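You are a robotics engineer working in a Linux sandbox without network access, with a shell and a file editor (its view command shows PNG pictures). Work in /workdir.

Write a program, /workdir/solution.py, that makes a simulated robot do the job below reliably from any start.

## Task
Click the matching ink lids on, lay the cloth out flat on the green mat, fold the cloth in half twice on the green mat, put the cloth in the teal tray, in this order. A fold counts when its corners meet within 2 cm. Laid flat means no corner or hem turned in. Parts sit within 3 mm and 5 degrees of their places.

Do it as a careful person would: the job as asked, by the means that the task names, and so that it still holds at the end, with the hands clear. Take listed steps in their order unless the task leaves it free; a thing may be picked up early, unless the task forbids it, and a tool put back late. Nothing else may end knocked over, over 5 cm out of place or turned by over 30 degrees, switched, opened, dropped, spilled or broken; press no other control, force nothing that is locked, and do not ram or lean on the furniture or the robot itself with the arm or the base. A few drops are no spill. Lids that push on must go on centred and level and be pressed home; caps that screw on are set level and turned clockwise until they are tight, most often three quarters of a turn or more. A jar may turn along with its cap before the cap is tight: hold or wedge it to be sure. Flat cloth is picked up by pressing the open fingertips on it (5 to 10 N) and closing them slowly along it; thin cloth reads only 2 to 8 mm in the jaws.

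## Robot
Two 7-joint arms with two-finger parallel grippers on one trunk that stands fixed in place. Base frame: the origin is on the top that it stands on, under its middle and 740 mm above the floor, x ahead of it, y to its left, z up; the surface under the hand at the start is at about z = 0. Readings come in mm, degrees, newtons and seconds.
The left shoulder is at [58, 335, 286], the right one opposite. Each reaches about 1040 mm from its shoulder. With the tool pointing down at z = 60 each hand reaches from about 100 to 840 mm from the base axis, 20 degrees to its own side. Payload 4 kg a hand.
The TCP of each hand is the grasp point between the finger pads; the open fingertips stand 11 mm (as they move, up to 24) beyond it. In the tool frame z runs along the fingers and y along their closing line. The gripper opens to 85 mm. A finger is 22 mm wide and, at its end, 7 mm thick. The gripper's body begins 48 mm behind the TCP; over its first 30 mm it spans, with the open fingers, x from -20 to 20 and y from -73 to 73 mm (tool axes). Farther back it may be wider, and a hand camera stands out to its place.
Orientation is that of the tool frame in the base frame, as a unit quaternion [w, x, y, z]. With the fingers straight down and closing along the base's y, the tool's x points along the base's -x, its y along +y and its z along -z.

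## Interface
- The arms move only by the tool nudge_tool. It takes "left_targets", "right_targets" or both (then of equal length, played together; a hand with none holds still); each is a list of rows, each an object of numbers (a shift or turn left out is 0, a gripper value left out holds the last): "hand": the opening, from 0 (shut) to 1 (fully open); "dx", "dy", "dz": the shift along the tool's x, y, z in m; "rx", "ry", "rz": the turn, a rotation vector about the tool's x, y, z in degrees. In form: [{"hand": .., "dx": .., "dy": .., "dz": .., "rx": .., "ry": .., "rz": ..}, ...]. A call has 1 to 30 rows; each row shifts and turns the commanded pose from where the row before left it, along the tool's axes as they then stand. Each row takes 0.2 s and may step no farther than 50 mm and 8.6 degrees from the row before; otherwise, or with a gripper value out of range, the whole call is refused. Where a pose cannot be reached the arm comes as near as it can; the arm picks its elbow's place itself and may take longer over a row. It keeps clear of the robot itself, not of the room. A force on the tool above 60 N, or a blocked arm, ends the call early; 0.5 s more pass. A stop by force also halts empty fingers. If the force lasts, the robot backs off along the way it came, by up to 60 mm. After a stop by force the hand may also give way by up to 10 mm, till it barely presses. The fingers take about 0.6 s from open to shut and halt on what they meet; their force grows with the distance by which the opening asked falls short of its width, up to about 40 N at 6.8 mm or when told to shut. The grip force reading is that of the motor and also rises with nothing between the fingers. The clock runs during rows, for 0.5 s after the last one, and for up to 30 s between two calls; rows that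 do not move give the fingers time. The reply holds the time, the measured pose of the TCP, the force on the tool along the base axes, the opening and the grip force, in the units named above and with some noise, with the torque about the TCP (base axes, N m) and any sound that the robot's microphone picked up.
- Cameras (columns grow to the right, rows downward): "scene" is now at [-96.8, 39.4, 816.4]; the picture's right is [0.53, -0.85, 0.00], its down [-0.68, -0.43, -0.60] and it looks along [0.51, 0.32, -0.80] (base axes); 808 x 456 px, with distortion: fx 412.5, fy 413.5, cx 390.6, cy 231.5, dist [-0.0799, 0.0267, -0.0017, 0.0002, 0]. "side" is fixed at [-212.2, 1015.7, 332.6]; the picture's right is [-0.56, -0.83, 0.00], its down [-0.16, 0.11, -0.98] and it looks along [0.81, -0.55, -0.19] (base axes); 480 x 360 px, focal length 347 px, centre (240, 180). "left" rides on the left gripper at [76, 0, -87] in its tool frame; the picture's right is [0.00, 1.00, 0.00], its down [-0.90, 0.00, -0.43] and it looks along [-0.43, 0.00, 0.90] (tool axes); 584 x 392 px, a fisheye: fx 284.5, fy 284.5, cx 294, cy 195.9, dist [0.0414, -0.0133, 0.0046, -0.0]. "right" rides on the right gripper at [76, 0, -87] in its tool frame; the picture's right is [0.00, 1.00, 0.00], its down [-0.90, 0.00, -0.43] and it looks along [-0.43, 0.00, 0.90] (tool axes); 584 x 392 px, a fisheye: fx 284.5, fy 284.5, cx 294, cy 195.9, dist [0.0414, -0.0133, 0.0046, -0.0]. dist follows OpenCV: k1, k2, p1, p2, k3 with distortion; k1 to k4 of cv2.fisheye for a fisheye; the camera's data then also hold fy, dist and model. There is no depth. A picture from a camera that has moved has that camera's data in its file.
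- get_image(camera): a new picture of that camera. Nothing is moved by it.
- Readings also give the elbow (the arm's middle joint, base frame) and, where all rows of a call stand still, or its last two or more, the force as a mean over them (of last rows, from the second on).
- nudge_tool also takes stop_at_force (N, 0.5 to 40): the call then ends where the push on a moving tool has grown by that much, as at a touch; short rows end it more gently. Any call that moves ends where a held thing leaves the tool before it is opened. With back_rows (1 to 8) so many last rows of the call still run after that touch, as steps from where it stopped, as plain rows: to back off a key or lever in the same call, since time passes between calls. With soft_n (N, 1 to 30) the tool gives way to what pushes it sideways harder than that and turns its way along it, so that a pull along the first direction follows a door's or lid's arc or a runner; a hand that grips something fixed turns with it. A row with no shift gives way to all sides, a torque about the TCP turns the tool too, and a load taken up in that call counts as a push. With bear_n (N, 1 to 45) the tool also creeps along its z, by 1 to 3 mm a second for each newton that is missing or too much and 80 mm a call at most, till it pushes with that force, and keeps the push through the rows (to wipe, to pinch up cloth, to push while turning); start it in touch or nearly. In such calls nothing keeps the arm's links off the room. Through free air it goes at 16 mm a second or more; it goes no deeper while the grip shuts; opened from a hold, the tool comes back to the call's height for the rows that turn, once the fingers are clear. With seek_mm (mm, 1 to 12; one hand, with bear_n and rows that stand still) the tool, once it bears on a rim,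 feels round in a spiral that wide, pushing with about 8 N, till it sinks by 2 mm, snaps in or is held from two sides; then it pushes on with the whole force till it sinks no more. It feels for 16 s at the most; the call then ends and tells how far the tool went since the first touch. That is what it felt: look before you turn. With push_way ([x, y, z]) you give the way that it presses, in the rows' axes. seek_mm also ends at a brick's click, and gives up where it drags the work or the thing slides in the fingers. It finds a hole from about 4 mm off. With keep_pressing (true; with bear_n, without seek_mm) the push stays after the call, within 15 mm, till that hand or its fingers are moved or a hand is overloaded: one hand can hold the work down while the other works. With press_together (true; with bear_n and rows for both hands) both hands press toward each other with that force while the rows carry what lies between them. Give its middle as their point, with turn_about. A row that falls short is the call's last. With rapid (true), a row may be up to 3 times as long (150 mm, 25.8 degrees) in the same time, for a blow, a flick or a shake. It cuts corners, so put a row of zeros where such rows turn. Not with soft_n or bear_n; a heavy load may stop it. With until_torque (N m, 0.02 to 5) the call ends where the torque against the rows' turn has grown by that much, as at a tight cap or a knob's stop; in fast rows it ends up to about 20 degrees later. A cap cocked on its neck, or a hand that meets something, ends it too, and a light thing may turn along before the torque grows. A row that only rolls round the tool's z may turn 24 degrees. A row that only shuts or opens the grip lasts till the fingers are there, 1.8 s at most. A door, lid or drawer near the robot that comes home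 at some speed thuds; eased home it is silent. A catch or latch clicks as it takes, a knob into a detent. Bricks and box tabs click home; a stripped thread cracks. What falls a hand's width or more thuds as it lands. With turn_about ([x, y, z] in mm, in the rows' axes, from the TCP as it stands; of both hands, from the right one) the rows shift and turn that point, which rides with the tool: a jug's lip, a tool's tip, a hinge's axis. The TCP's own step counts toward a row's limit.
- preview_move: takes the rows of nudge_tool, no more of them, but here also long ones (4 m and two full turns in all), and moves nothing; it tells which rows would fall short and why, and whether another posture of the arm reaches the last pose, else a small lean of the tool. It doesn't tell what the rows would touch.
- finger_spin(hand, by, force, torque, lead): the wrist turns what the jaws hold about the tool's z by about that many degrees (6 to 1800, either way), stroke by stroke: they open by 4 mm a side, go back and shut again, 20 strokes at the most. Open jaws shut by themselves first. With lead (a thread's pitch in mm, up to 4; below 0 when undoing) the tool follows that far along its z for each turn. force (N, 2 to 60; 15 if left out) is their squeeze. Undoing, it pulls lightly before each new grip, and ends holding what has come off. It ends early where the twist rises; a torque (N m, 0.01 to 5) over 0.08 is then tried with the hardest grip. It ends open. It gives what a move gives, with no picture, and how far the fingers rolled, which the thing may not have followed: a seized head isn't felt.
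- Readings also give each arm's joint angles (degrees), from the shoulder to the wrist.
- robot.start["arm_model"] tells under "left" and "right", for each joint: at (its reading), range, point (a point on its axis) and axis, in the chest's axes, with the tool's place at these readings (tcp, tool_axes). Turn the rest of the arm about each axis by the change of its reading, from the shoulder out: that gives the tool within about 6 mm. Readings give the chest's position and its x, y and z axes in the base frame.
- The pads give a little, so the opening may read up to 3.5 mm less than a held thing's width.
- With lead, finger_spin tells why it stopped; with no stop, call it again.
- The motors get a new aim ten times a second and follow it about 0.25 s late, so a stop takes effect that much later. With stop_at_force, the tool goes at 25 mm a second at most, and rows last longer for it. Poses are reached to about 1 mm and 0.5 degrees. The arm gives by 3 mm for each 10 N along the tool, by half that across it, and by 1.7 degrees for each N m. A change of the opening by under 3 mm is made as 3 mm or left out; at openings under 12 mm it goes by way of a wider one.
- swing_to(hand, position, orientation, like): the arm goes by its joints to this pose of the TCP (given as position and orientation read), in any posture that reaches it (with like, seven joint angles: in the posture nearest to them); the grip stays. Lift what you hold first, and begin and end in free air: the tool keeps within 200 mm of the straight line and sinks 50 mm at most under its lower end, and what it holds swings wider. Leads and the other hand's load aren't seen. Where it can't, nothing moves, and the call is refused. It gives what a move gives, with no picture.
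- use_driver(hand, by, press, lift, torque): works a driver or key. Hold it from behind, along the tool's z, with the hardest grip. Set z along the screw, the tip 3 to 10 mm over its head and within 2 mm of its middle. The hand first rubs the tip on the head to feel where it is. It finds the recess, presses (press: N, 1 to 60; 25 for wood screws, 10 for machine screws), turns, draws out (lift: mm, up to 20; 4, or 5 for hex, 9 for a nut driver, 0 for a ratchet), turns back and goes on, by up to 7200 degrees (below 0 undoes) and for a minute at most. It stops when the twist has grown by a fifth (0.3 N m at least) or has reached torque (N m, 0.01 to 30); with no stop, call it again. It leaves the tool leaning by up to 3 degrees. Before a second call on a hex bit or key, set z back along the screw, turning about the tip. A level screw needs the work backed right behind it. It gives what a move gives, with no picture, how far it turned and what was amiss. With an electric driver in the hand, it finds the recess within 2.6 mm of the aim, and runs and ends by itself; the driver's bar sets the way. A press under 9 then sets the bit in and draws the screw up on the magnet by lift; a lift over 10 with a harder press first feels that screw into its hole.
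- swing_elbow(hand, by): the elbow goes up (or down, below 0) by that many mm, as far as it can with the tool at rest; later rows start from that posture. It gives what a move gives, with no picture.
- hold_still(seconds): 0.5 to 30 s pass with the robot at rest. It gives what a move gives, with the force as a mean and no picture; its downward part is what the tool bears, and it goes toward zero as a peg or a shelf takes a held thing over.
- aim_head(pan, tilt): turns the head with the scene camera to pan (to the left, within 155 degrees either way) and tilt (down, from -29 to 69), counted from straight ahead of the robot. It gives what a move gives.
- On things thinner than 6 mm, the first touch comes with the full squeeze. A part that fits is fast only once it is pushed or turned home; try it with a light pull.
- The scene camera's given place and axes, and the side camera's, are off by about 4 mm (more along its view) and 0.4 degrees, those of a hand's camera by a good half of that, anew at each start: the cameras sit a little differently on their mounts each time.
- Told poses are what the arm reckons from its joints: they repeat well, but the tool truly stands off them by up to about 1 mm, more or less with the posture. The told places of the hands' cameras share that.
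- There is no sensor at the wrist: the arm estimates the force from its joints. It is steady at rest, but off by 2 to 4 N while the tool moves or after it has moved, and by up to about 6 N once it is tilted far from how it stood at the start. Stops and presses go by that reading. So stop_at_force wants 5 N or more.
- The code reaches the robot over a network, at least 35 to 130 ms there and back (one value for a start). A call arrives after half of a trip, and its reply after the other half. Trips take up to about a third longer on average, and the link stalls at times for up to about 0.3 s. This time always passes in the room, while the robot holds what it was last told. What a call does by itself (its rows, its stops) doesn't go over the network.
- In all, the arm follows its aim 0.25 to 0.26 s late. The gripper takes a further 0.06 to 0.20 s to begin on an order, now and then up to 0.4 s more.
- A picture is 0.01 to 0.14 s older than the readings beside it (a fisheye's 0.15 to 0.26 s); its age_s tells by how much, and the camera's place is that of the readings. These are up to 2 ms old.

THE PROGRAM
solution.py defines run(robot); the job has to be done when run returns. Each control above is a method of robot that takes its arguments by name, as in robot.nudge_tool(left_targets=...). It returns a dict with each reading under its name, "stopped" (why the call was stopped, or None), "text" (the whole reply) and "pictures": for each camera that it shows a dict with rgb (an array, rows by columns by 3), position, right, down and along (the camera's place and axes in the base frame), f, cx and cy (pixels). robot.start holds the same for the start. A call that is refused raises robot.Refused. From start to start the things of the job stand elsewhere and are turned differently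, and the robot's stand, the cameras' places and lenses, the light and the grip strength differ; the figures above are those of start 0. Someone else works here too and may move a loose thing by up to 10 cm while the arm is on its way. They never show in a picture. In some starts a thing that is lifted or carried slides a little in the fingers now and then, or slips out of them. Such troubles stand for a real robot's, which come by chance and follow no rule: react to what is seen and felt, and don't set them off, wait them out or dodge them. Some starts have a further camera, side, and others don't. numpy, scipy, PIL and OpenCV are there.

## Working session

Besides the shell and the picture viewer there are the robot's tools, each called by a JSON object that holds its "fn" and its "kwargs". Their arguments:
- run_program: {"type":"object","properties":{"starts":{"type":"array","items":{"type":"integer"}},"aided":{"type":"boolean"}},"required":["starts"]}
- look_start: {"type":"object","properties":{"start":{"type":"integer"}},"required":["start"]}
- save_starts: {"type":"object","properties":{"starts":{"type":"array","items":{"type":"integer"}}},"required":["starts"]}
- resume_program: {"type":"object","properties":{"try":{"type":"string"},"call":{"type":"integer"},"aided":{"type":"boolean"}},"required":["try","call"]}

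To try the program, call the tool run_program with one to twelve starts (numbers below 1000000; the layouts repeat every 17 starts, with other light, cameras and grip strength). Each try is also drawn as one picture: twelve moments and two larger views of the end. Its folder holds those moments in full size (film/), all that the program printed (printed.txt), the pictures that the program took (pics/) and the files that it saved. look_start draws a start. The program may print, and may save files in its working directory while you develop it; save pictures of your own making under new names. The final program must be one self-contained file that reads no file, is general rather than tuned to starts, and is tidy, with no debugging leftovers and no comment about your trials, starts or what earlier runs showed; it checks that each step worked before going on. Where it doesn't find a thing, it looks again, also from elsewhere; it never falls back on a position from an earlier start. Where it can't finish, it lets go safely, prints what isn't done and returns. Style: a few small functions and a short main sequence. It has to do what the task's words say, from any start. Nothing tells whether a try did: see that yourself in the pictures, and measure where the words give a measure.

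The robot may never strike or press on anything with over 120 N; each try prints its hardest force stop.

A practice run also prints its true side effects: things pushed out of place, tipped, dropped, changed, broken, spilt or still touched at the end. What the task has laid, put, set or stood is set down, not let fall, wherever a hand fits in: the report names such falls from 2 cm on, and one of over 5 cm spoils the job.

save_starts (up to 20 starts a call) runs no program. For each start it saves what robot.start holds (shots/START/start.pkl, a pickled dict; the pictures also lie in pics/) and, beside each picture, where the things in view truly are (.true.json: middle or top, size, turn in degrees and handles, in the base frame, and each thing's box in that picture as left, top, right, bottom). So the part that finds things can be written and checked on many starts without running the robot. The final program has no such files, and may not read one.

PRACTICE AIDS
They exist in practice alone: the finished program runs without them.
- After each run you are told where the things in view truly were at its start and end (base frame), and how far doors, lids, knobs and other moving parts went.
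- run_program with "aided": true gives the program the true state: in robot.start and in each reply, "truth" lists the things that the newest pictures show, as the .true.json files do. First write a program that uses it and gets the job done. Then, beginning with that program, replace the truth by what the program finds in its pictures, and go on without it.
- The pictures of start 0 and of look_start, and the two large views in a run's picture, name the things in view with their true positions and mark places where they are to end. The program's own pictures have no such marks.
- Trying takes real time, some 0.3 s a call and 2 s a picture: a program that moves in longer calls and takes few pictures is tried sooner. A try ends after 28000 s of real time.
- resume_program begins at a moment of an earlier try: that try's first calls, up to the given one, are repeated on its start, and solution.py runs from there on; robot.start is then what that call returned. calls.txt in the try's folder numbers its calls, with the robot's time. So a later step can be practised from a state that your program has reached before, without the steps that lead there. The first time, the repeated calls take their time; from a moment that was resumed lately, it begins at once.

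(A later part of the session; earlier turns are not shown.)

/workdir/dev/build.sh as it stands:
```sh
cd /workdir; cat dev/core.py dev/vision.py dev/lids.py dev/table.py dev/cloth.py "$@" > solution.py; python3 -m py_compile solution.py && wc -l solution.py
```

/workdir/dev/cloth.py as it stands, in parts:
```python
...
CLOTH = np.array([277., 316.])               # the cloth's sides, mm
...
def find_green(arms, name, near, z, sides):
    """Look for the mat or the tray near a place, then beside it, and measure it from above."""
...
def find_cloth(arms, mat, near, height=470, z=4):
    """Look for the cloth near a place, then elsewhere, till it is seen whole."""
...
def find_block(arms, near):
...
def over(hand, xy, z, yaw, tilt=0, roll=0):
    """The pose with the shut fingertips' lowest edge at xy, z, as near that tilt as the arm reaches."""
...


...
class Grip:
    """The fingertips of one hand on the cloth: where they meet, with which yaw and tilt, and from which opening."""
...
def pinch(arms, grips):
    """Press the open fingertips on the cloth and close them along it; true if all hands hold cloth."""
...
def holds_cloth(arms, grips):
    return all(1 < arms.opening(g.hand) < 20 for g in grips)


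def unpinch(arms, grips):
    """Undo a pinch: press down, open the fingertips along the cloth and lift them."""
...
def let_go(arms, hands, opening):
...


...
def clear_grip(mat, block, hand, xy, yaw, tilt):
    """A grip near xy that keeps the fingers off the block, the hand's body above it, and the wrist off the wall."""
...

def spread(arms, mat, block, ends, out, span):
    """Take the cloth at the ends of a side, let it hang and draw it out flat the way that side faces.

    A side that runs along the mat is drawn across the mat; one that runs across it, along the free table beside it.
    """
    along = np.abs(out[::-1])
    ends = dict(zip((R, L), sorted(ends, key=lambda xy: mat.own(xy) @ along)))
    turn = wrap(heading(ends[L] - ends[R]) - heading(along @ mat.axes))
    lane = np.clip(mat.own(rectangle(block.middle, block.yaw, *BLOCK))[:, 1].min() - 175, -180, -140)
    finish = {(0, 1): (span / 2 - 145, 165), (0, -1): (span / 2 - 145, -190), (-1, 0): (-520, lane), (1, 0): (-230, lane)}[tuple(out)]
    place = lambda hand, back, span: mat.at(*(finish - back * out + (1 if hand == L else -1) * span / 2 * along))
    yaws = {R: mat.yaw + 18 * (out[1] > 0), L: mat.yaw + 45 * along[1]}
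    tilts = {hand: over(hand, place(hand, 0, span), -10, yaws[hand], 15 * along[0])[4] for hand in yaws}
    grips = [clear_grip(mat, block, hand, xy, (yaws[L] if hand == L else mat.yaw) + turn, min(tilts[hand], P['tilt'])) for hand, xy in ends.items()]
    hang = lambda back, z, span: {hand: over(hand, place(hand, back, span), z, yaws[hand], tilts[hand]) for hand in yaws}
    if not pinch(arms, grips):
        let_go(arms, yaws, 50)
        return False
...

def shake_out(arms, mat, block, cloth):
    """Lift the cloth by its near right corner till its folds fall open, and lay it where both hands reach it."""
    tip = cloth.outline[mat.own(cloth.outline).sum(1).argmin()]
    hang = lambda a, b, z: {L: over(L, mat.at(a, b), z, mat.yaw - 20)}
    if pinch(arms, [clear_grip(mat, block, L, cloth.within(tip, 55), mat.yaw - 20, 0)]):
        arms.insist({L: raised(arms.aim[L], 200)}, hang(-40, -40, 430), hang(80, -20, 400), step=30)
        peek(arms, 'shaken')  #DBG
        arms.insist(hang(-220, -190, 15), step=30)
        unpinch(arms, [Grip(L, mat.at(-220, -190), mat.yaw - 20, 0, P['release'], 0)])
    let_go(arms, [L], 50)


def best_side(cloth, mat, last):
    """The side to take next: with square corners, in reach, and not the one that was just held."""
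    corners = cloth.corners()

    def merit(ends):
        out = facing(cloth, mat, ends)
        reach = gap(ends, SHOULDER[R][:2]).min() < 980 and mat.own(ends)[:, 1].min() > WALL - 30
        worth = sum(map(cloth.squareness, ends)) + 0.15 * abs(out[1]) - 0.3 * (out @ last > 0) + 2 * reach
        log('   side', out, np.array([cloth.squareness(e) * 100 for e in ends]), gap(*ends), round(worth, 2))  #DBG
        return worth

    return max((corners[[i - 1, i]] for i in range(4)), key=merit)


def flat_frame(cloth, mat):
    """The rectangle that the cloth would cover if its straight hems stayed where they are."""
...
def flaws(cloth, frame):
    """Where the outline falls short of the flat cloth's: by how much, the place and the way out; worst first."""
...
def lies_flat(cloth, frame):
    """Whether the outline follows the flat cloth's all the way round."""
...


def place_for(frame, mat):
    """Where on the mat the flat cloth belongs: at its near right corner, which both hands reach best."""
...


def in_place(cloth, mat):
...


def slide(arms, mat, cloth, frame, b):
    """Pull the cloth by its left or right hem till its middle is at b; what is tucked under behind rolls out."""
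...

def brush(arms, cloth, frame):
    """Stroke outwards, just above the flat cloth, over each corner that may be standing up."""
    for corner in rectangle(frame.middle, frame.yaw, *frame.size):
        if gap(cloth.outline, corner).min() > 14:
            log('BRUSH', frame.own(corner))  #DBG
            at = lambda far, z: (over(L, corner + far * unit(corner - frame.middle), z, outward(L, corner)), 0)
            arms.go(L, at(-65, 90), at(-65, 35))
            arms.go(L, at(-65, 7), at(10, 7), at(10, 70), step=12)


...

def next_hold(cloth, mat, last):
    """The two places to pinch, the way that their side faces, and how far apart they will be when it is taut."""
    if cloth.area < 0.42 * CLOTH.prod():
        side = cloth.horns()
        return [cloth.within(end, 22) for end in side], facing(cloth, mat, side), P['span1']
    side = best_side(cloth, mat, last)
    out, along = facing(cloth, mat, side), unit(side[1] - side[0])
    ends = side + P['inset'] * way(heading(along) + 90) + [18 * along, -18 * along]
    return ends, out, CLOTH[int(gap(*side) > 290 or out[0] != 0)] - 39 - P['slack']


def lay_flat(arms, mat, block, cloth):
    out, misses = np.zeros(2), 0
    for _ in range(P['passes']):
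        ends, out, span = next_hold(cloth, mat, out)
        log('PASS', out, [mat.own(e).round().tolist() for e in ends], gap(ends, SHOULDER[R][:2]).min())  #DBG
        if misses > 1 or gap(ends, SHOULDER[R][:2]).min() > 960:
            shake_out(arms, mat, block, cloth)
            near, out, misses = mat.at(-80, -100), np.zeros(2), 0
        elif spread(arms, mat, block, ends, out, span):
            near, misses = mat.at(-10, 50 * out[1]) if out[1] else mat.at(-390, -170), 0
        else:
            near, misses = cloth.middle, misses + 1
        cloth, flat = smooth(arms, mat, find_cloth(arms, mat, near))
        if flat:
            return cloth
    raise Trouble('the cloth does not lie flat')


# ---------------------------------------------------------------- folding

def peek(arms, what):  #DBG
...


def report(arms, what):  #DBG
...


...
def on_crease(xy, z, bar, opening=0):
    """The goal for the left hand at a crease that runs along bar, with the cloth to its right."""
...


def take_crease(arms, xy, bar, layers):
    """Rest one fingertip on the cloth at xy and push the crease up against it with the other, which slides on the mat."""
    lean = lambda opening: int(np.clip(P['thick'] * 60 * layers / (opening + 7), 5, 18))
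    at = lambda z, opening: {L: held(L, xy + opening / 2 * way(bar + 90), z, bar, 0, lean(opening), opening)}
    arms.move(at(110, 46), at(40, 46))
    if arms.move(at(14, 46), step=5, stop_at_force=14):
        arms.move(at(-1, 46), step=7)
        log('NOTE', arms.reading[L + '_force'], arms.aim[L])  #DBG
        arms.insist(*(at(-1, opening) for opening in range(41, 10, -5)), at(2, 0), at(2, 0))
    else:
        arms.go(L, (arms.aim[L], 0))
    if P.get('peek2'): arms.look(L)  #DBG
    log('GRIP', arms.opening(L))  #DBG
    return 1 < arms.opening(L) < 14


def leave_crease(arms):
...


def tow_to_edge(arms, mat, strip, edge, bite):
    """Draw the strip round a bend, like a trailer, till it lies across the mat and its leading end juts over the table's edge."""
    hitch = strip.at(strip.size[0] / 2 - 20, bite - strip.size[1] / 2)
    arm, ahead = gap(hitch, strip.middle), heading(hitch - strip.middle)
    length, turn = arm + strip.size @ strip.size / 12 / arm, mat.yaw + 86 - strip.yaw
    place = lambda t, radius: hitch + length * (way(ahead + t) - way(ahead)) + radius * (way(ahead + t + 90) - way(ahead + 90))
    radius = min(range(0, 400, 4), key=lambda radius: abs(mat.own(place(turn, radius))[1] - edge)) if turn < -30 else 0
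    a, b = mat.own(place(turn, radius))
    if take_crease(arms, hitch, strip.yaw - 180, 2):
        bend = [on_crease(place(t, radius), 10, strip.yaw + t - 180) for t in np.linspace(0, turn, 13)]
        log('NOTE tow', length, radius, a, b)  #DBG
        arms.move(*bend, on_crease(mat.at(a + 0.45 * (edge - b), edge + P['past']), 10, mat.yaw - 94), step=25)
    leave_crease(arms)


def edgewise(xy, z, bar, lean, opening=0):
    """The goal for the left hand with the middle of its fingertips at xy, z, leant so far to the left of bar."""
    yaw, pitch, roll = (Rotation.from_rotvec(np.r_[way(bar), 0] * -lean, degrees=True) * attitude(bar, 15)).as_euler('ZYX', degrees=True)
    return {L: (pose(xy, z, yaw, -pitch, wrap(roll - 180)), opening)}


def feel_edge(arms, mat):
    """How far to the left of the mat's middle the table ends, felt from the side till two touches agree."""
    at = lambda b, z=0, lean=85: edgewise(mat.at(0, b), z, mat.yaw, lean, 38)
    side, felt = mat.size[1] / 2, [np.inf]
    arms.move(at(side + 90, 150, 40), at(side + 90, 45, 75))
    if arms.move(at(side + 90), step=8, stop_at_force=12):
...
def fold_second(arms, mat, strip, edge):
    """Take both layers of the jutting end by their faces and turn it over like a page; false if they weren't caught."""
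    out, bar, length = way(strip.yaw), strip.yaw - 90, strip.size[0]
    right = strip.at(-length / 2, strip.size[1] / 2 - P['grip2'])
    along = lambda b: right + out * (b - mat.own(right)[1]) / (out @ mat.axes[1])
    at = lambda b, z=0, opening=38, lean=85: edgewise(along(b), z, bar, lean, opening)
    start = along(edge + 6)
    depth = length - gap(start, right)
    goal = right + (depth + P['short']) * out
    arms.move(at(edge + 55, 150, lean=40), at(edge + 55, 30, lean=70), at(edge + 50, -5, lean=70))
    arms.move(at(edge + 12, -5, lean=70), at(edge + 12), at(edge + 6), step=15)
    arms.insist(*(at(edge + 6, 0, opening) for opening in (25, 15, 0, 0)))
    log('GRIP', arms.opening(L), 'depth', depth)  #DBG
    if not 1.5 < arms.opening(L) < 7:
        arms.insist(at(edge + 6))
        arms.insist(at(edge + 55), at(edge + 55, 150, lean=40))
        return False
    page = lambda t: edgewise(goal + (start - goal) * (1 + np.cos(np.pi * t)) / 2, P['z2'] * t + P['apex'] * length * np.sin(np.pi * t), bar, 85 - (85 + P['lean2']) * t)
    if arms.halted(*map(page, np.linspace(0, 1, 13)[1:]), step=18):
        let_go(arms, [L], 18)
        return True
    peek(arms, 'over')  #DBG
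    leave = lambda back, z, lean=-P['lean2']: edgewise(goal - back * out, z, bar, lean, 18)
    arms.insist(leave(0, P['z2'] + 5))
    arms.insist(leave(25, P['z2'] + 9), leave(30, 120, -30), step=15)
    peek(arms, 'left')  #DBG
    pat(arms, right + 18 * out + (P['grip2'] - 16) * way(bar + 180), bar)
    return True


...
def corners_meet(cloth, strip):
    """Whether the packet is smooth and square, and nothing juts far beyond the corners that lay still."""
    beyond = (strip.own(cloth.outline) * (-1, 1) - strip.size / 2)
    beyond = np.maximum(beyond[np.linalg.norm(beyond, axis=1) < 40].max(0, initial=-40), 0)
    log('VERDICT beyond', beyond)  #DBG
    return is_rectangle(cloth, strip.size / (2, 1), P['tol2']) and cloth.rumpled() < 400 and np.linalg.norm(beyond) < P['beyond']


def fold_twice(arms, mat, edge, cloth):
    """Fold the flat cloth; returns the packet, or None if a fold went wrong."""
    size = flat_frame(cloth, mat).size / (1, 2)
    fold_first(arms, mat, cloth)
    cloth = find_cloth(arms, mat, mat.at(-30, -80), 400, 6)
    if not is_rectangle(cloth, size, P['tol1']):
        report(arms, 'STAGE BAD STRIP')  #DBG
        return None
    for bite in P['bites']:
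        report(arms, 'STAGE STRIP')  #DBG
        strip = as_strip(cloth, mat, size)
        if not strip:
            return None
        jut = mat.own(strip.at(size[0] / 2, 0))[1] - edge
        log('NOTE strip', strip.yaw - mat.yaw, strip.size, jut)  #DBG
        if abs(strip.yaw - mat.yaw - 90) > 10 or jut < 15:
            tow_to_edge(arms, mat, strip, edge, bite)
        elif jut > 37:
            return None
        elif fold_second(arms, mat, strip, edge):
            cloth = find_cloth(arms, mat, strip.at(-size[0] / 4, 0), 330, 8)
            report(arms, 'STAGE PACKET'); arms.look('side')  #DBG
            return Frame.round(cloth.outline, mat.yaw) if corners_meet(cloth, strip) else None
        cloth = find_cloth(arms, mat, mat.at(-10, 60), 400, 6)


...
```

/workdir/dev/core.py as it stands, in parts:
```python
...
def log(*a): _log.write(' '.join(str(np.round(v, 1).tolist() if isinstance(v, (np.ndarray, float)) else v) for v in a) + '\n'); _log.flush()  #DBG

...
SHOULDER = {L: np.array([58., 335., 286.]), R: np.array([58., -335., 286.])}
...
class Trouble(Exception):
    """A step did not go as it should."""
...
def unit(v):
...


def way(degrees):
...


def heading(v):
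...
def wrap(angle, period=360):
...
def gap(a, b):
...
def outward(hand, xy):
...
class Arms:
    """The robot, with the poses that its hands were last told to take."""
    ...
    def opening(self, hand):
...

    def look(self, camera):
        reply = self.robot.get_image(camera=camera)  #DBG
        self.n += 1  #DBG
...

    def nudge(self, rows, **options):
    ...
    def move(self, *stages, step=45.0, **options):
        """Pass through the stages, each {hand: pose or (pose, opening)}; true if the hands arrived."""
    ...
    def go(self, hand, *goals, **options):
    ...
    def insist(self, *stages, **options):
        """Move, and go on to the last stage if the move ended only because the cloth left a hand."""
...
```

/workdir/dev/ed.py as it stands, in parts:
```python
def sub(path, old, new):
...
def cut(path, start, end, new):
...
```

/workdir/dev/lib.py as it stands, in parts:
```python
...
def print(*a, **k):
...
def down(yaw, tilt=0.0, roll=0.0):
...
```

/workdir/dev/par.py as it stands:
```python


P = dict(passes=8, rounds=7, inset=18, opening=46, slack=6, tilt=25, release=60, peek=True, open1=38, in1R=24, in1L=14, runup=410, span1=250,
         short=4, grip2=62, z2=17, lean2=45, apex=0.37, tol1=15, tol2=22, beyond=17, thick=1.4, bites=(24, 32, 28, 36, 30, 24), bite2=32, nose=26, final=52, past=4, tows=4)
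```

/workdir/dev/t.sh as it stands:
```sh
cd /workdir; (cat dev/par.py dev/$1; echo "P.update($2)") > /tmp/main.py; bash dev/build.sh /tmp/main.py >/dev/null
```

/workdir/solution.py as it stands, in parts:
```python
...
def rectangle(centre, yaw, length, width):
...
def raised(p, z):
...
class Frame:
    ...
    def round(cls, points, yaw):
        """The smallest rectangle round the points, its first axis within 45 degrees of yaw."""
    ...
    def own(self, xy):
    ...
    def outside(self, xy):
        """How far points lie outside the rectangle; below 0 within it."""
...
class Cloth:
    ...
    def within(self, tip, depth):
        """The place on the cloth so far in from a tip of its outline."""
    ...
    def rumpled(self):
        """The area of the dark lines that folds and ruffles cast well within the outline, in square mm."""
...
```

View /tmp/a.png

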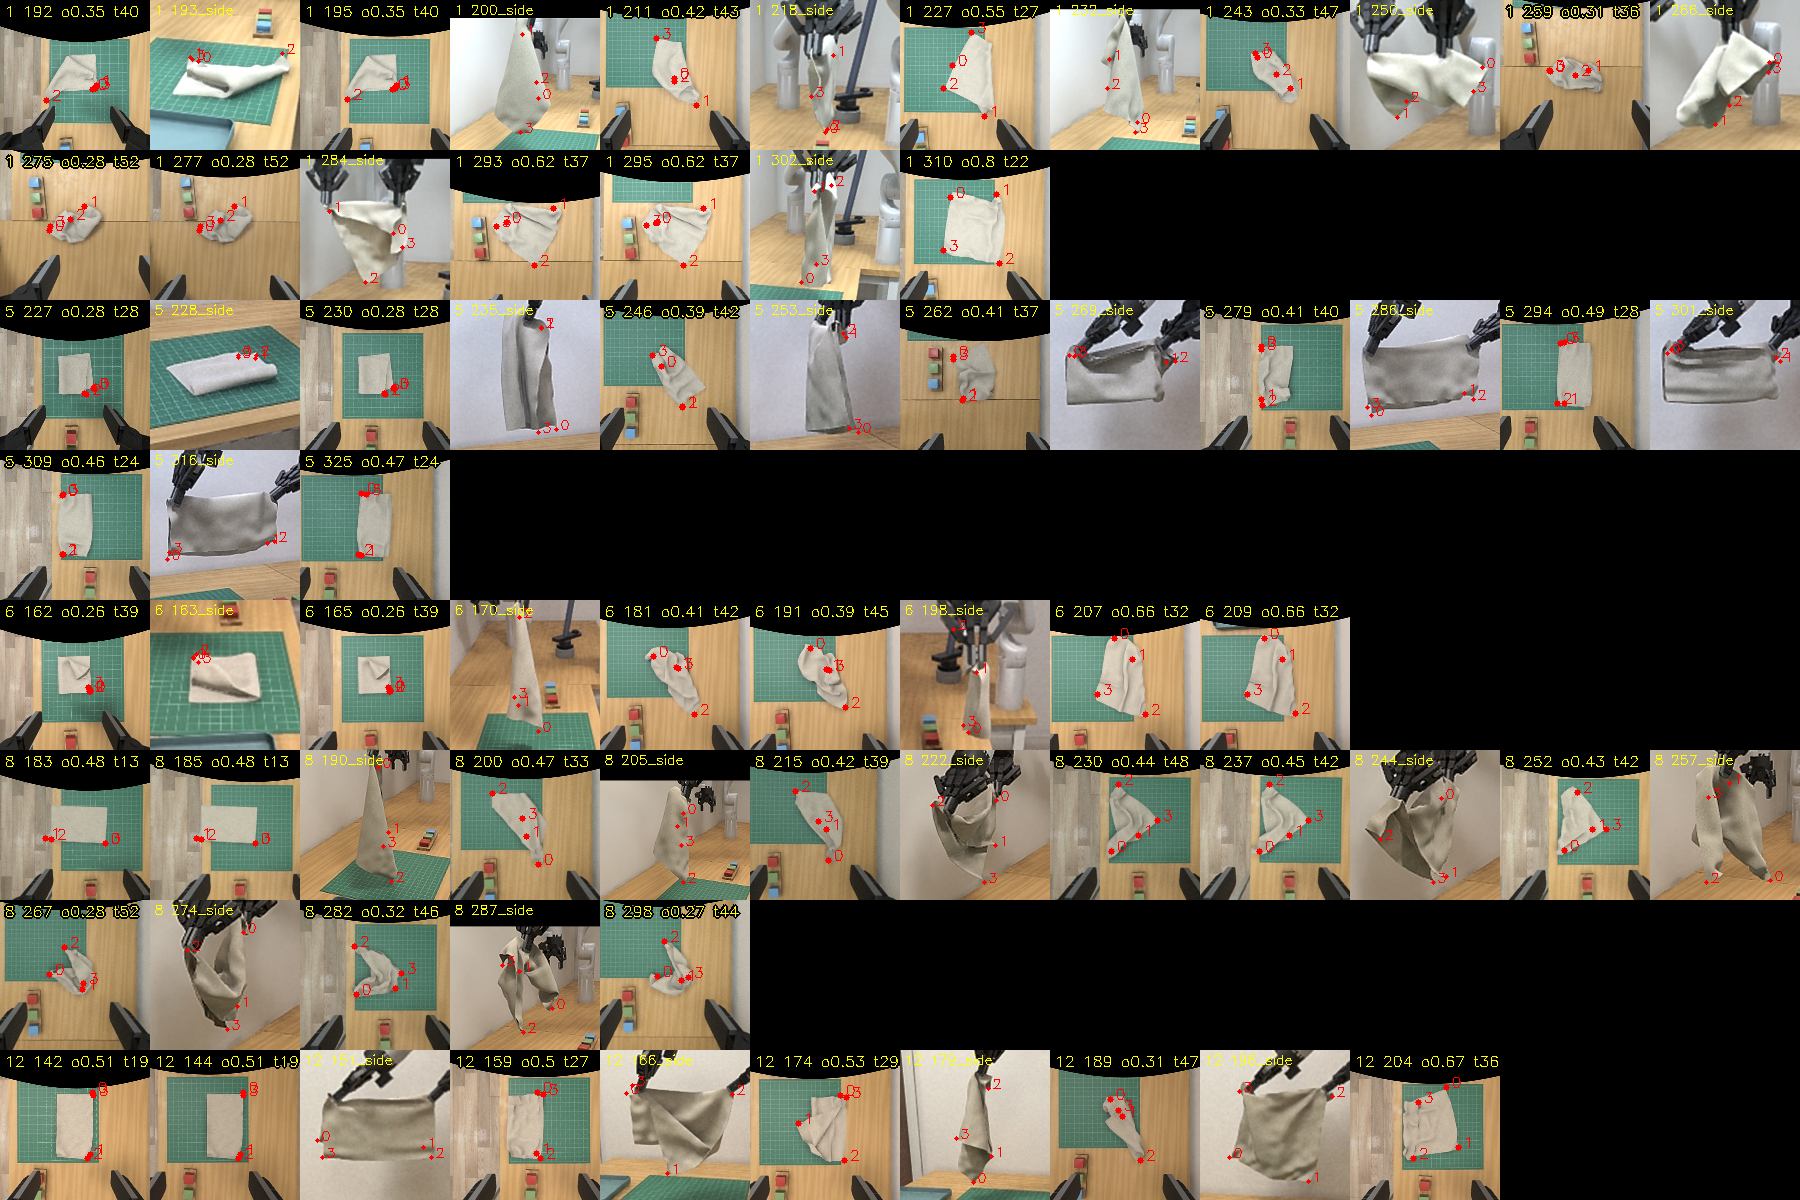

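```bash
cd /workdir; cp dev/cloth.py dev/cloth_121.py; cat dev/ed.py; cat > /tmp/e.py <<'EOF'
exec(open('dev/ed.py').read())
C='dev/cloth.py'
sub('dev/core.py','''    def look(self, camera):''','''    def gripped(self, hand):
        """The opening of a hand that was told to shut, once its fingers have come to rest."""
        for _ in range(3):
            before = self.opening(hand)
            if before > 5:
                self.nudge({hand: [{'hand': 0}] * 2})
            if self.opening(hand) > before - 1:
                break
        return self.opening(hand)

    def look(self, camera):''')
sub(C,"return all(1 < arms.opening(g.hand) < 20 for g in grips)","return all(1 < arms.opening(g.hand) < 20 or 1 < arms.gripped(g.hand) < 20 for g in grips)")
sub(C,"    return 1 < arms.opening(L) < 14","    return 1 < arms.gripped(L) < 14")
sub(C,"    if not 1.5 < arms.opening(L) < 7:","    if not 1.5 < arms.gripped(L) < 5.5:")
sub(C,'''def spread(arms, mat, block, ends, out, span):''','''def spread(arms, mat, block, ends, out, span, finish=None):''')
sub(C,'''    finish = {(0, 1): (span / 2 - 145, 165)''','''    finish = finish or {(0, 1): (span / 2 - 145, 165)''')
cut(C,'def shake_out(','def best_side(','''def trail(arms, mat, block, cloth, tip):
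    """Lift the top layer by a tip and trail the cloth down the free table; what trails last is a true corner."""
    xy, yaw = cloth.within(tip, 36), mat.yaw - 60
    hang = lambda a, z: {L: over(L, mat.at(a, -190), z, yaw)}
    grip = clear_grip(mat, block, L, xy, yaw + wrap(heading(xy - tip) + 90 - yaw, 180), 0)
    grip.opening = 40
    if not pinch(arms, [grip]):
        let_go(arms, [L], 50)
        return find_cloth(arms, mat, cloth.middle)
    arms.insist({L: raised(arms.aim[L], 250)}, hang(-20, 430), step=35)
    peek(arms, 'shaken')  #DBG
    arms.insist(hang(-400, 60), hang(-540, 12), step=35)
    unpinch(arms, [Grip(L, mat.at(-540, -190), yaw, 0, P['release'], 0)])
    return find_cloth(arms, mat, mat.at(-370, -190), 500)


def open_out(arms, mat, block, cloth):
    """Bring out the two ends of a hem, however the cloth is folded; returns the cloth and how to take it next.

    Trailed from a corner, the cloth ends in the opposite one; stretched between these two, it lies as a triangle.
    """
    extreme = lambda a, b: cloth.outline[(mat.own(cloth.outline) @ (a, b)).argmax()]
    for direction in ((-1, -1), (1, 0), (1, 0)):
        cloth = trail(arms, mat, block, cloth, extreme(*direction))
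        log('NOTE rope', gap(extreme(-1, 0), extreme(1, 0)))  #DBG
        if gap(extreme(-1, 0), extreme(1, 0)) > P['rope']:
            break
    ends = [cloth.within(extreme(a, 0), 22) for a in (-1, 1)]
    spread(arms, mat, block, ends, np.array([0, -1]), 380, (-370, -285))
    cloth = find_cloth(arms, mat, mat.at(-370, -210), 500)
    side = extreme(-1, 0), extreme(-0.35, 1)
    log('NOTE hem', gap(*side))  #DBG
    return cloth, ([cloth.within(end, 20) for end in side], np.array([0, 1]), CLOTH[int(gap(*side) > 295)] - 42)


''')
cut(C,'def brush(','def next_hold(','''def brush(arms, corner, inward, far):
    """Stroke outwards over a corner, from so far within it, and press its tip down."""
    at = lambda far, z: (over(L, corner + far * inward, z, outward(L, corner)), 0)
    arms.go(L, raised(arms.aim[L], 70), at(far, 50))
    arms.go(L, *([at(far, 7), at(22, 6)] if far > 40 else [at(far, 28)]), at(9, 1), at(9, 50), step=14)


def smooth(arms, mat, cloth):
    """Slide the cloth off the mat and back on either side, so that the mat's edges turn out tucked hems."""
    patted = False
    for done in range(P['rounds'] + 2):
        if cloth.area < 0.62 * CLOTH.prod() or mat.outside(cloth.middle) > 0:
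            break
        frame = flat_frame(cloth, mat)
        flat, b = lies_flat(cloth, frame), mat.own(frame.middle)[1]
        log('FLAWS', mat.own(frame.middle), frame.yaw - mat.yaw, frame.size, [(round(f[0]), frame.own(frame.middle + f[2]).round().astype(int).tolist()) for f in flaws(cloth, frame)])  #DBG
        ready, beyond = flat and in_place(cloth, mat), (mat.size[1] - frame.size[1]) / 2 + 54
        if ready and patted:
            return cloth, True
        patted = ready
        if ready or (done == 4 and not flat):
            for corner in rectangle(frame.middle, frame.yaw, *frame.size):
                if ready or gap(cloth.outline, corner).min() > 14:
                    log('PAT' if ready else 'BRUSH', frame.own(corner))  #DBG
                    brush(arms, corner, unit(frame.middle - corner), 32 if ready else 65)
        elif flat or b > beyond - 25:
            slide(arms, mat, cloth, frame, mat.own(place_for(frame, mat).middle)[1])
        elif done < P['rounds'] - 1:
            slide(arms, mat, cloth, frame, beyond if b < -30 else -beyond)
        else:
            break
        cloth = find_cloth(arms, mat, mat.middle)
    return cloth, False


''')
cut(C,'def lay_flat(','# ---------------------------------------------------------------- folding','''def lay_flat(arms, mat, block, cloth, folded):
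    """Spread the cloth from one side after another; where that leads nowhere, open it out anew."""
    cloth, flat = smooth(arms, mat, cloth)
    for done in range(5):
        if flat:
            return cloth
        hold = next_hold(cloth, mat, np.zeros(2))
        if done or (folded and cloth.area < 0.62 * CLOTH.prod()):
            cloth, hold = open_out(arms, mat, block, cloth)
        for _ in range(P['passes']):
            ends, out, span = hold
            log('PASS', out, [mat.own(e).round().tolist() for e in ends], gap(ends, SHOULDER[R][:2]).min())  #DBG
            if flat or gap(ends, SHOULDER[R][:2]).min() > 950:
                break
            near = mat.at(-10, 50 * out[1]) if out[1] else mat.at(-390, -170)
            near = near if spread(arms, mat, block, *hold) else cloth.middle
            cloth, flat = smooth(arms, mat, find_cloth(arms, mat, near))
            if flat:
                return cloth
            hold = next_hold(cloth, mat, out)
    raise Trouble('the cloth does not lie flat')


''')
sub(C,"            if flat or gap(ends, SHOULDER[R][:2]).min() > 950:","            if gap(ends, SHOULDER[R][:2]).min() > 950:")
sub(C,".min() < 980 and mat.own(ends)",".min() < 935 and mat.own(ends)")
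cut(C,'def tow_to_edge(','def edgewise(','''def tow_to_edge(arms, mat, strip, edge, bite):
    """Draw the strip round a bend, like a trailer, till it lies across the mat and its leading end juts over the table's edge."""
    nose = max(20, mat.own(strip.at(strip.size[0] / 2, -strip.size[1] / 2))[1] - edge + 14)
    hitch, goal = strip.at(strip.size[0] / 2 - nose, bite - strip.size[1] / 2), edge + P['jut'] - nose
    arm, ahead = gap(hitch, strip.middle), heading(hitch - strip.middle)
    length, turn = arm + strip.size @ strip.size / 12 / arm, mat.yaw + 86 - strip.yaw
    turn += 4 * (turn > -30)
    place = lambda t, radius: hitch + length * (way(ahead + t) - way(ahead)) + radius * (way(ahead + t + 90) - way(ahead + 90))
    radius = min(range(0, 400, 4), key=lambda radius: abs(mat.own(place(turn, radius))[1] - edge)) if turn < -30 else 0
    a, b = mat.own(place(turn, radius))
    if take_crease(arms, hitch, strip.yaw - 180, 2):
        bend = [on_crease(place(t, radius), 10, strip.yaw + t - 180) for t in np.linspace(0, turn, 13 if radius else 3)]
        log('NOTE tow', length, radius, a, b)  #DBG
        arms.move(*bend, on_crease(mat.at(a + 0.45 * (goal - b), goal), 10, strip.yaw + turn - 180), step=25)
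    leave_crease(arms)


def draw_back(arms, strip, far):
    """Pull the strip back by the trailing end of its crease."""
    hitch = strip.at(25 - strip.size[0] / 2, 28 - strip.size[1] / 2)
    if take_crease(arms, hitch, strip.yaw - 180, 2):
        arms.move(on_crease(hitch + 1.1 * far * unit(hitch - strip.middle), 6, strip.yaw - 180), step=5)
    leave_crease(arms)


''')
cut(C,"        jut = mat.own(strip.at(size[0] / 2, 0))[1] - edge","        elif fold_second(",'''        jut, skew = mat.own(strip.at(size[0] / 2, 0))[1] - edge, abs(strip.yaw - mat.yaw - 90)
        log('NOTE strip', strip.yaw - mat.yaw, strip.size, jut)  #DBG
        if jut > 32:
            draw_back(arms, strip, jut - 24)
        elif jut < 17 or skew > 5:
            tow_to_edge(arms, mat, strip, edge, bite)
''')
sub(C,"cloth.rumpled() < 400","cloth.rumpled() < 60")
sub('dev/par.py','passes=8','passes=4, rope=385, jut=22')
EOF
python3 /tmp/e.py; cat dev/w17.py; cat > dev/w19.py <<'EOF'


def run(robot):
    arms = Arms(robot)
    try:
        mat = find_green(arms, 'mat', way(45) * 850, 2, (300, 460))
        block = find_block(arms, mat.at(-330, 60))
        cloth = find_cloth(arms, mat, mat.at(-30, 30), 430, 8)
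        cloth = lay_flat(arms, mat, block, cloth, True)
        report(arms, 'STAGE FLAT')
    except Trouble as t:
        log('FAILED', t, arms.reading['time_s'])
EOF
grep -c . runs/115_start6/calls.txt; sed -n '146p' runs/115_start6/calls.txt | cut -c1-150; bash dev/t.sh w19.py "cap=600"; python3 -c "import ast;ast.parse(open('solution.py').read())"
```

```text
def sub(path, old, new):
    s=open(path).read(); assert s.count(old)==1,(path,old,s.count(old)); open(path,'w').write(s.replace(old,new))
def cut(path, start, end, new):
    s=open(path).read(); i=s.index(start); j=s.index(end,i) if end else len(s); open(path,'w').write(s[:i]+new+s[j:])


def run(robot):
    arms = Arms(robot); arms.look('scene')
    mat = Frame(np.array(arms.truth['green mat']['top'][:2]), 45, (375, 355))
    block = find_block(arms, np.array([450., 350.]))
    cloth = lay_flat(arms, mat, block, find_cloth(arms, mat, mat.middle))
    report(arms, 'STAGE FLAT')
162
146 310.1 s get_image
```

{"fn": "resume_program", "kwargs": {"try": "115_start6", "call": 146, "aided": true}}

```text
start 6: the program ran to its end; ended at 601 s after 115 calls; force stops 0; side effects: none; picture: runs/122_start6/film.png
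truly, at the start (base frame, mm): ink pad block middle [422.0, 308.0, 13.0], turned -132.0 degrees; red ink pad lid middle [294.0, 296.0, 8.0], turned -1.0 degrees; green ink pad lid middle [398.0, 469.0, 8.0], turned -170.0 degrees; blue ink pad lid middle [345.0, 378.0, 8.0], turned -127.0 degrees; cloth middle [510.0, 174.0, 19.0], its own corners [[578.0, 130.0, 1.0], [493.0, 73.0, 1.0], [384.0, 180.0, 1.0], [574.0, 274.0, 2.0]], 32% lying open; green mat top [677.0, 500.0, 2.0], turned -135.0 degrees; cloth tray top [897.0, 734.0, 4.0], turned -132.0 degrees
truly, at the end (base frame, mm): ink pad block middle [422.0, 308.0, 13.0], turned -132.0 degrees; red ink pad lid middle [294.0, 296.0, 8.0], turned -1.0 degrees; green ink pad lid middle [398.0, 469.0, 8.0], turned -170.0 degrees; blue ink pad lid middle [345.0, 378.0, 8.0], turned -127.0 degrees; cloth middle [735.0, 433.0, 3.0], its own corners [[530.0, 420.0, 3.0], [724.0, 261.0, 20.0], [940.0, 446.0, 9.0], [744.0, 637.0, 3.0]], 98% lying open; green mat top [677.0, 500.0, 2.0], turned -135.0 degrees; cloth tray top [897.0, 734.0, 4.0], turned -132.0 degrees; teal tray middle [897.0, 734.0, 13.0], turned -132.0 degrees
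```

```bash
cd /workdir; bash dev/s.sh 122; grep "NOTE rope\|NOTE hem\|SPAN\|FAILED\|Trace\|STAGE\|PAT\|flat?" runs/122_start6/log.txt | cut -c1-160; tail -3 runs/122_start6/printed.txt; python3 dev/stage.py 122 220 '\[1\]' 'XXX' - 330 0
```

```text
== runs/122_start6
g4.8 SHAKE g5.9 SHAKE g6.3 SHAKE g8.9/5.2 P[0,1] g3.0/1.9 ![73] P[0,-1] g6.3/8.9 s s s FAILED time cap
NOTE rope 167.7
NOTE rope 213.4
NOTE rope 268.0
SPAN 278.8
NOTE hem 100.8
SPAN 91.0
SPAN 232.0
   flat? 99.9 8.6
   flat? 36.5 4.0
   flat? 21.7 3.2
FAILED time cap
```

View /tmp/a.png

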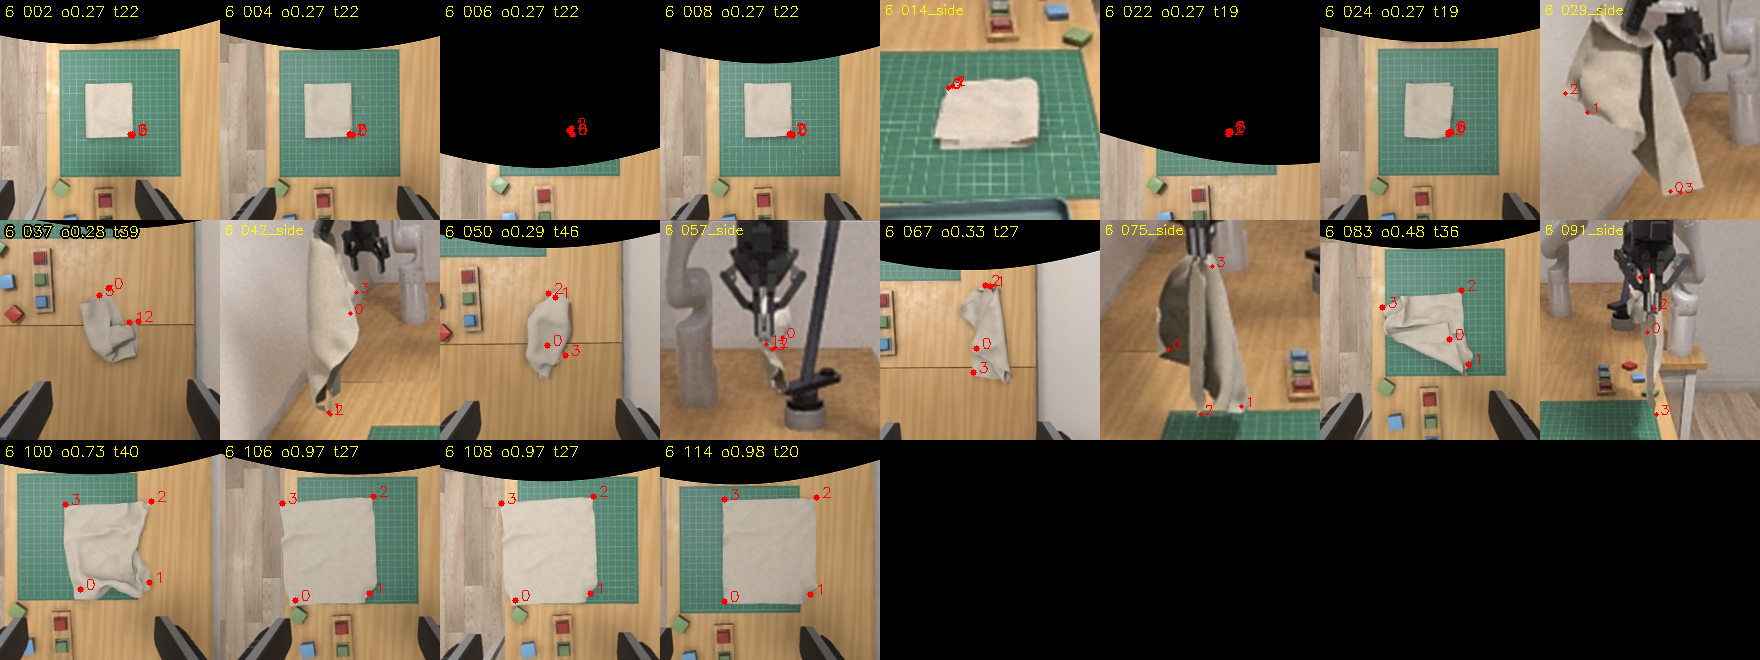

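```bash
cd /workdir; sed -n 1,75p runs/122_start6/log.txt | grep -v "picture\|green\|ELBOW" | cut -c1-230 | sed -n 8,50p
```

```text
[10] t=325.1 l n=4 p=[652.0, 460.3, 26.7, 0.2, 0.5, -0.3] F=[-4.3, -2.3, 18.1] w=42.2 gf=4.3 
NOTE [[-4.3, -2.3, 18.1]]
[11] t=333.7 l n=10 p=[654.2, 459.3, 30.1, 0.2, 0.9, -0.1] F=[-1.3, -3.5, 18.5] w=4.8 gf=7.0 
GRIP [(4.8, np.float64(0.0))]
[12] t=335.0 l n=15 p=[648.6, 460.8, 125.8, 0.2, 0.1, -0.1] F=[0.8, -2.3, 0.6] w=0.0 gf=26.7 ['stopped in row 4 (left hand): the held thing left the tool; the commanded pose is now the measured one']
   resync left [-133.0, 105.8, -330.4, 14.9, -30.9, -0.1]
[13] t=338.6 l n=11 p=[782.1, 356.4, 456.3, -14.5, 30.9, -0.2] F=[1.2, -1.4, 0.6] w=0.0 gf=26.7 
PEEK shaken [[-66, -37, 4], [-66, -30, 6], [-74, -30, 3], [-64, -36, 3]] pairs [2.0, 8.0] all 11 open 0.3
[15] t=343.5 l n=21 p=[428.7, -16.9, 35.2, -14.4, 0.2, 0.1] F=[-1.3, -1.3, 1.0] w=0.0 gf=26.5 
[16] t=344.6 l n=2 p=[428.4, -17.6, 23.9, -14.4, 0.0, -0.1] F=[-3.2, 1.8, 17.9] w=0.0 gf=26.3 
[17] t=346.4 l n=1 p=[428.1, -20.2, 23.8, -14.6, 0.1, -0.5] F=[-4.5, -2.0, 18.7] w=18.9 gf=0.9 
[18] t=350.1 l n=7 p=[429.8, -19.9, 17.4, -14.8, -0.1, -0.2] F=[-1.6, -0.7, 15.3] w=60.3 gf=4.4 
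[19] t=350.9 l n=1 p=[429.7, -19.9, 17.3, -14.8, 0.0, -0.3] F=[-1.4, -1.0, 15.2] w=60.7 gf=4.9 
[20] t=352.5 l n=5 p=[428.6, -17.0, 129.9, -14.7, -0.1, -0.1] F=[-0.4, -1.3, 1.3] w=60.3 gf=0.1 
[21] t=354.7 l n=8 p=[502.2, 58.0, 400.6, 45.6, 10.0, -0.2] F=[1.4, -0.6, 1.3] w=85.1 gf=0.1 r n=8 p=[330.0, -199.8, 244.0, 20.1, 0.1, -0.4] F=[-1.2, -0.3, 0.2] w=85.1 gf=0.1 
[23] t=358.3 l n=10 p=[627.7, 453.8, 401.1, 45.5, 10.1, -0.1] F=[-0.1, -2.2, 1.4] w=85.1 gf=0.1 r n=10 p=[330.0, -199.8, 244.0, 20.1, 0.1, -0.2] F=[-1.1, -0.2, 0.2] w=85.1 gf=0.0 
   cloth [5.5, 29.4] 27 True [[-73.4, -30.3], [71.8, -47.1], [86.5, 93.8], [-69.3, 102.3]]
NOTE rope 167.7
[25] t=362.9 l n=15 p=[711.4, 534.1, 73.7, -51.1, 0.1, 0.0] F=[0.9, -0.6, 0.8] w=40.3 gf=0.0 
[26] t=364.8 l n=4 p=[713.6, 534.5, 27.7, -51.0, 0.5, -0.0] F=[-5.6, -2.4, 17.9] w=40.7 gf=3.3 
NOTE [[-5.6, -2.4, 17.9]]
[27] t=372.4 l n=10 p=[715.0, 533.0, 29.6, -50.9, 0.6, 0.3] F=[-4.2, -3.7, 17.0] w=5.9 gf=14.2 
GRIP [(5.9, np.float64(0.0))]
[28] t=376.6 l n=17 p=[781.8, 355.7, 455.5, -14.9, 30.8, 0.3] F=[1.1, -0.5, 0.1] w=4.1 gf=32.9 
PEEK shaken [[-92, -178, 198], [12, -244, 343], [25, -262, 370], [-84, -162, 199]] pairs [18.0, 35.0] all 226 open 0.1
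[30] t=381.5 l n=21 p=[427.5, -17.7, 35.7, -14.7, -0.0, 0.0] F=[0.2, -0.9, 1.4] w=4.1 gf=33.0 
[31] t=382.6 l n=2 p=[429.3, -19.4, 26.8, -14.6, 0.4, -0.1] F=[-3.5, 2.4, 24.0] w=4.1 gf=33.6 
[32] t=389.1 l n=1 p=[430.3, -18.8, 24.9, -14.5, 0.4, -0.1] F=[-1.2, 1.0, 19.1] w=19.6 gf=4.3 
[33] t=392.8 l n=7 p=[429.7, -20.2, 15.7, -14.6, 0.3, -0.3] F=[-0.5, -1.1, 12.4] w=64.0 gf=4.0 
[34] t=393.7 l n=1 p=[429.7, -20.2, 15.7, -14.6, 0.3, -0.3] F=[-0.5, -1.1, 12.4] w=64.0 gf=4.3 
[35] t=395.8 l n=5 p=[427.6, -18.1, 129.7, -14.5, -0.2, 0.3] F=[0.4, -0.5, 1.6] w=60.3 gf=0.1 
[36] t=398.8 l n=8 p=[502.4, 56.6, 399.7, 45.3, 10.0, 0.1] F=[1.6, -0.7, 1.6] w=85.1 gf=0.1 r n=8 p=[330.0, -199.8, 244.1, 20.1, 0.1, -0.2] F=[-1.3, -0.3, 0.2] w=85.1 gf=0.0 
   cloth [-463.4, -146.0] 27 True [[-510.3, -231.5], [-349.5, -142.4], [-397.8, -59.4], [-552.1, -133.7]]
NOTE rope 213.4
[38] t=403.3 l n=15 p=[495.8, 132.8, 71.8, -57.6, 0.1, -0.1] F=[0.2, -0.6, 1.9] w=39.6 gf=0.1 
[39] t=404.8 l n=4 p=[495.8, 131.5, 24.6, -57.8, 0.2, -0.8] F=[-5.2, 0.1, 24.3] w=41.4 gf=5.5 
NOTE [[-5.2, 0.1, 24.3]]
[40] t=412.4 l n=10 p=[498.0, 129.3, 27.8, -57.7, 0.6, -0.1] F=[-4.1, -2.5, 26.0] w=6.3 gf=12.4 
GRIP [(6.3, np.float64(0.0))]
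[41] t=416.8 l n=19 p=[781.9, 355.2, 455.2, -14.6, 30.6, -0.0] F=[0.1, -0.1, 1.8] w=1.9 gf=32.6 
PEEK shaken [[-53, -165, 300], [45, -203, 154], [40, -202, 147], [-84, -155, 328]] pairs [43.0, 8.0] all 225 open 0.1
[43] t=421.8 l n=21 p=[427.5, -18.3, 36.4, -14.6, -0.0, 0.1] F=[0.1, -0.2, 2.4] w=1.9 gf=32.6 
[44] t=422.8 l n=2 p=[428.1, -20.5, 26.6, -14.6, 0.2, -0.1] F=[-3.1, 1.2, 21.6] w=1.5 gf=32.7 
```

```bash
cd /workdir; python3 - <<'EOF'
import re,glob
for d in sorted(glob.glob('runs/121_*')+glob.glob('runs/122_*')):
    ls=[l for l in open(d+'/log.txt') if not l.startswith('   resync')]
    out=[]
    for i,l in enumerate(ls):
        if l.startswith('GRIP [('):
            a=re.findall(r'F=\[[^]]*, ([-\d.]+)\] w=([\d.]+) gf=([\d.]+)',ls[i-1]); nx=next((x for x in ls[i+1:] if re.match(r'\[\d+\] t=',x)),'')
            b=re.findall(r'w=([\d.]+) gf=([\d.]+)',nx)
            t0=float(re.search(r't=([\d.]+)',ls[i-3]).group(1)) if 't=' in ls[i-3] else 0; t1=float(re.search(r't=([\d.]+)',ls[i-1]).group(1))
            out.append(f"{t1-t0:.0f}s "+' '.join(f"F{float(x[0]):.0f}:{x[1]}/{float(x[2]):.0f}>{y[0]}" for x,y in zip(a,b)))
    print(d[5:],' | '.join(out[:7]))
EOF
```

```text
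121_start1 4s F24:9.9/27>3.2 F18:3.2/10>3.2 | 8s F22:5.3/4>2.3 F21:4.8/6>2.3 | 9s F11:4.4/8>2.1 F9:2.8/5>2.8 | 4s F14:2.8/28>2.8 | 8s F15:6.4/9>3.7 F10:8.5/9>2.8 | 8s F13:5.5/6>2.3 | 9s F14:5.3/4>2.8 F14:6.0/13>3.7
121_start10 8s F21:8.8/20>4.1 F22:6.5/9>4.1 | 8s F30:6.0/8>2.7 F23:8.0/10>2.4 | 8s F14:3.2/5>2.7 F12:3.6/8>2.7
121_start12 8s F24:7.6/24>6.3 F18:4.4/6>2.7 | 9s F13:3.1/9>2.7 F12:4.4/8>2.1 | 9s F29:3.6/8>3.6 F23:5.2/8>2.3 | 9s F12:3.6/6>2.1 F12:2.7/10>2.7 | 8s F13:6.3/6>2.3 F12:2.7/38>2.3 | 8s F12:5.2/4>2.1 F14:3.1/38>1.7 | 7s F14:4.8/6>2.1
121_start14 8s F22:8.8/23>6.4 F28:6.4/13>2.4 | 9s F28:3.2/5>3.2 F27:4.8/6>2.0 | 8s F15:3.2/6>2.4 | 8s F14:10.0/38>9.6 F14:5.6/8>2.4 | 8s F18:8.0/16>5.2 F12:2.4/37>2.4 | 8s F9:2.4/11>2.4 F12:0.0/31>0.0 | 8s F11:6.0/12>2.4 F11:4.8/10>2.4
121_start15 8s F21:3.6/10>3.6 F18:6.3/9>4.0 | 8s F19:7.1/11>2.7 F27:5.2/6>0.0 | 3s F1:16.0/0>2.1 F6:18.1/0>3.1 | 8s F13:4.4/8>2.7 F10:4.4/7>2.7
121_start16 10s F19:7.6/22>3.9 F28:6.7/20>4.8 | 9s F26:2.8/11>2.8 F27:2.8/8>2.8 | 8s F11:4.5/4>2.5 F10:3.1/5>2.8
121_start3 4s F22:6.0/16>3.2 F17:2.4/28>2.4 | 4s F17:8.8/16>49.6 F19:0.0/24>49.6 | 8s F28:2.7/7>2.7 F21:6.0/8>2.4 | 8s F12:3.6/5>2.7 F10:2.7/8>2.7
121_start5 8s F22:5.9/7>2.6 F20:5.9/4>2.3 | 23s F23:2.6/44>2.6 F22:6.9/9>2.0 | 8s F12:2.6/9>2.3 F10:3.3/6>2.6 | 8s F17:7.6/10>3.6 | 8s F18:5.3/6>2.0 F16:3.3/44>3.3 | 8s F23:5.9/6>3.3 F21:8.2/12>4.0 | 8s F9:5.9/6>3.3 F12:5.6/7>5.3
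121_start6 8s F22:9.2/29>3.7 F29:3.0/12>2.2 | 9s F26:3.3/6>3.3 F22:6.3/6>1.5 | 8s F11:3.0/8>3.0 F11:3.0/9>3.0 | 8s F17:4.4/5>1.9 | 8s F18:5.2/5>0.0 F16:7.0/27>4.1 | 9s F12:4.8/8>4.1 F15:4.8/6>4.4 | 563s F14:1.5/33>1.5 F13:3.3/4>0.0
121_start7 8s F22:7.6/28>2.8 F25:8.0/15>4.8 | 8s F24:8.0/29>4.8 F16:4.0/3>2.4 | 13s F11:2.8/9>2.4 F10:2.8/10>2.8
121_start8 8s F24:8.2/25>4.7 F22:4.3/7>1.6 | 9s F27:2.3/45>2.3 F17:3.9/8>2.3 | 8s F13:3.5/11>2.7 F15:2.7/9>2.7 | 8s F16:5.5/11>1.6 | 3s F24:5.5/29>3.9 | 4s F14:3.9/45>3.5 F14:2.7/45>2.7 | 2s F3:30.0/0>49.9 F4:31.2/0>50.3
121_start9 3s F16:6.0/21>3.6 F23:10.8/30>2.7 | 8s F26:4.8/5>2.4 F23:3.9/6>2.4 | 8s F10:6.3/11>5.1 F11:2.4/34>2.1 | 9s F12:6.0/9>2.4 | 5s F13:5.7/23>5.1 F20:5.7/25>3.9 | 3s F16:3.3/34>3.3 | 9s F10:5.1/5>4.8 F13:6.3/9>3.3
122_start6 9s F18:4.8/7>0.0 | 8s F17:5.9/14>4.1 | 8s F26:6.3/12>1.9 | 8s F28:8.9/27>4.1 F18:5.2/8>4.1 | 488s F28:3.0/33>3.7 F16:1.9/33>1.9 | 532s F14:6.3/20>3.0 F15:8.9/24>5.9
```

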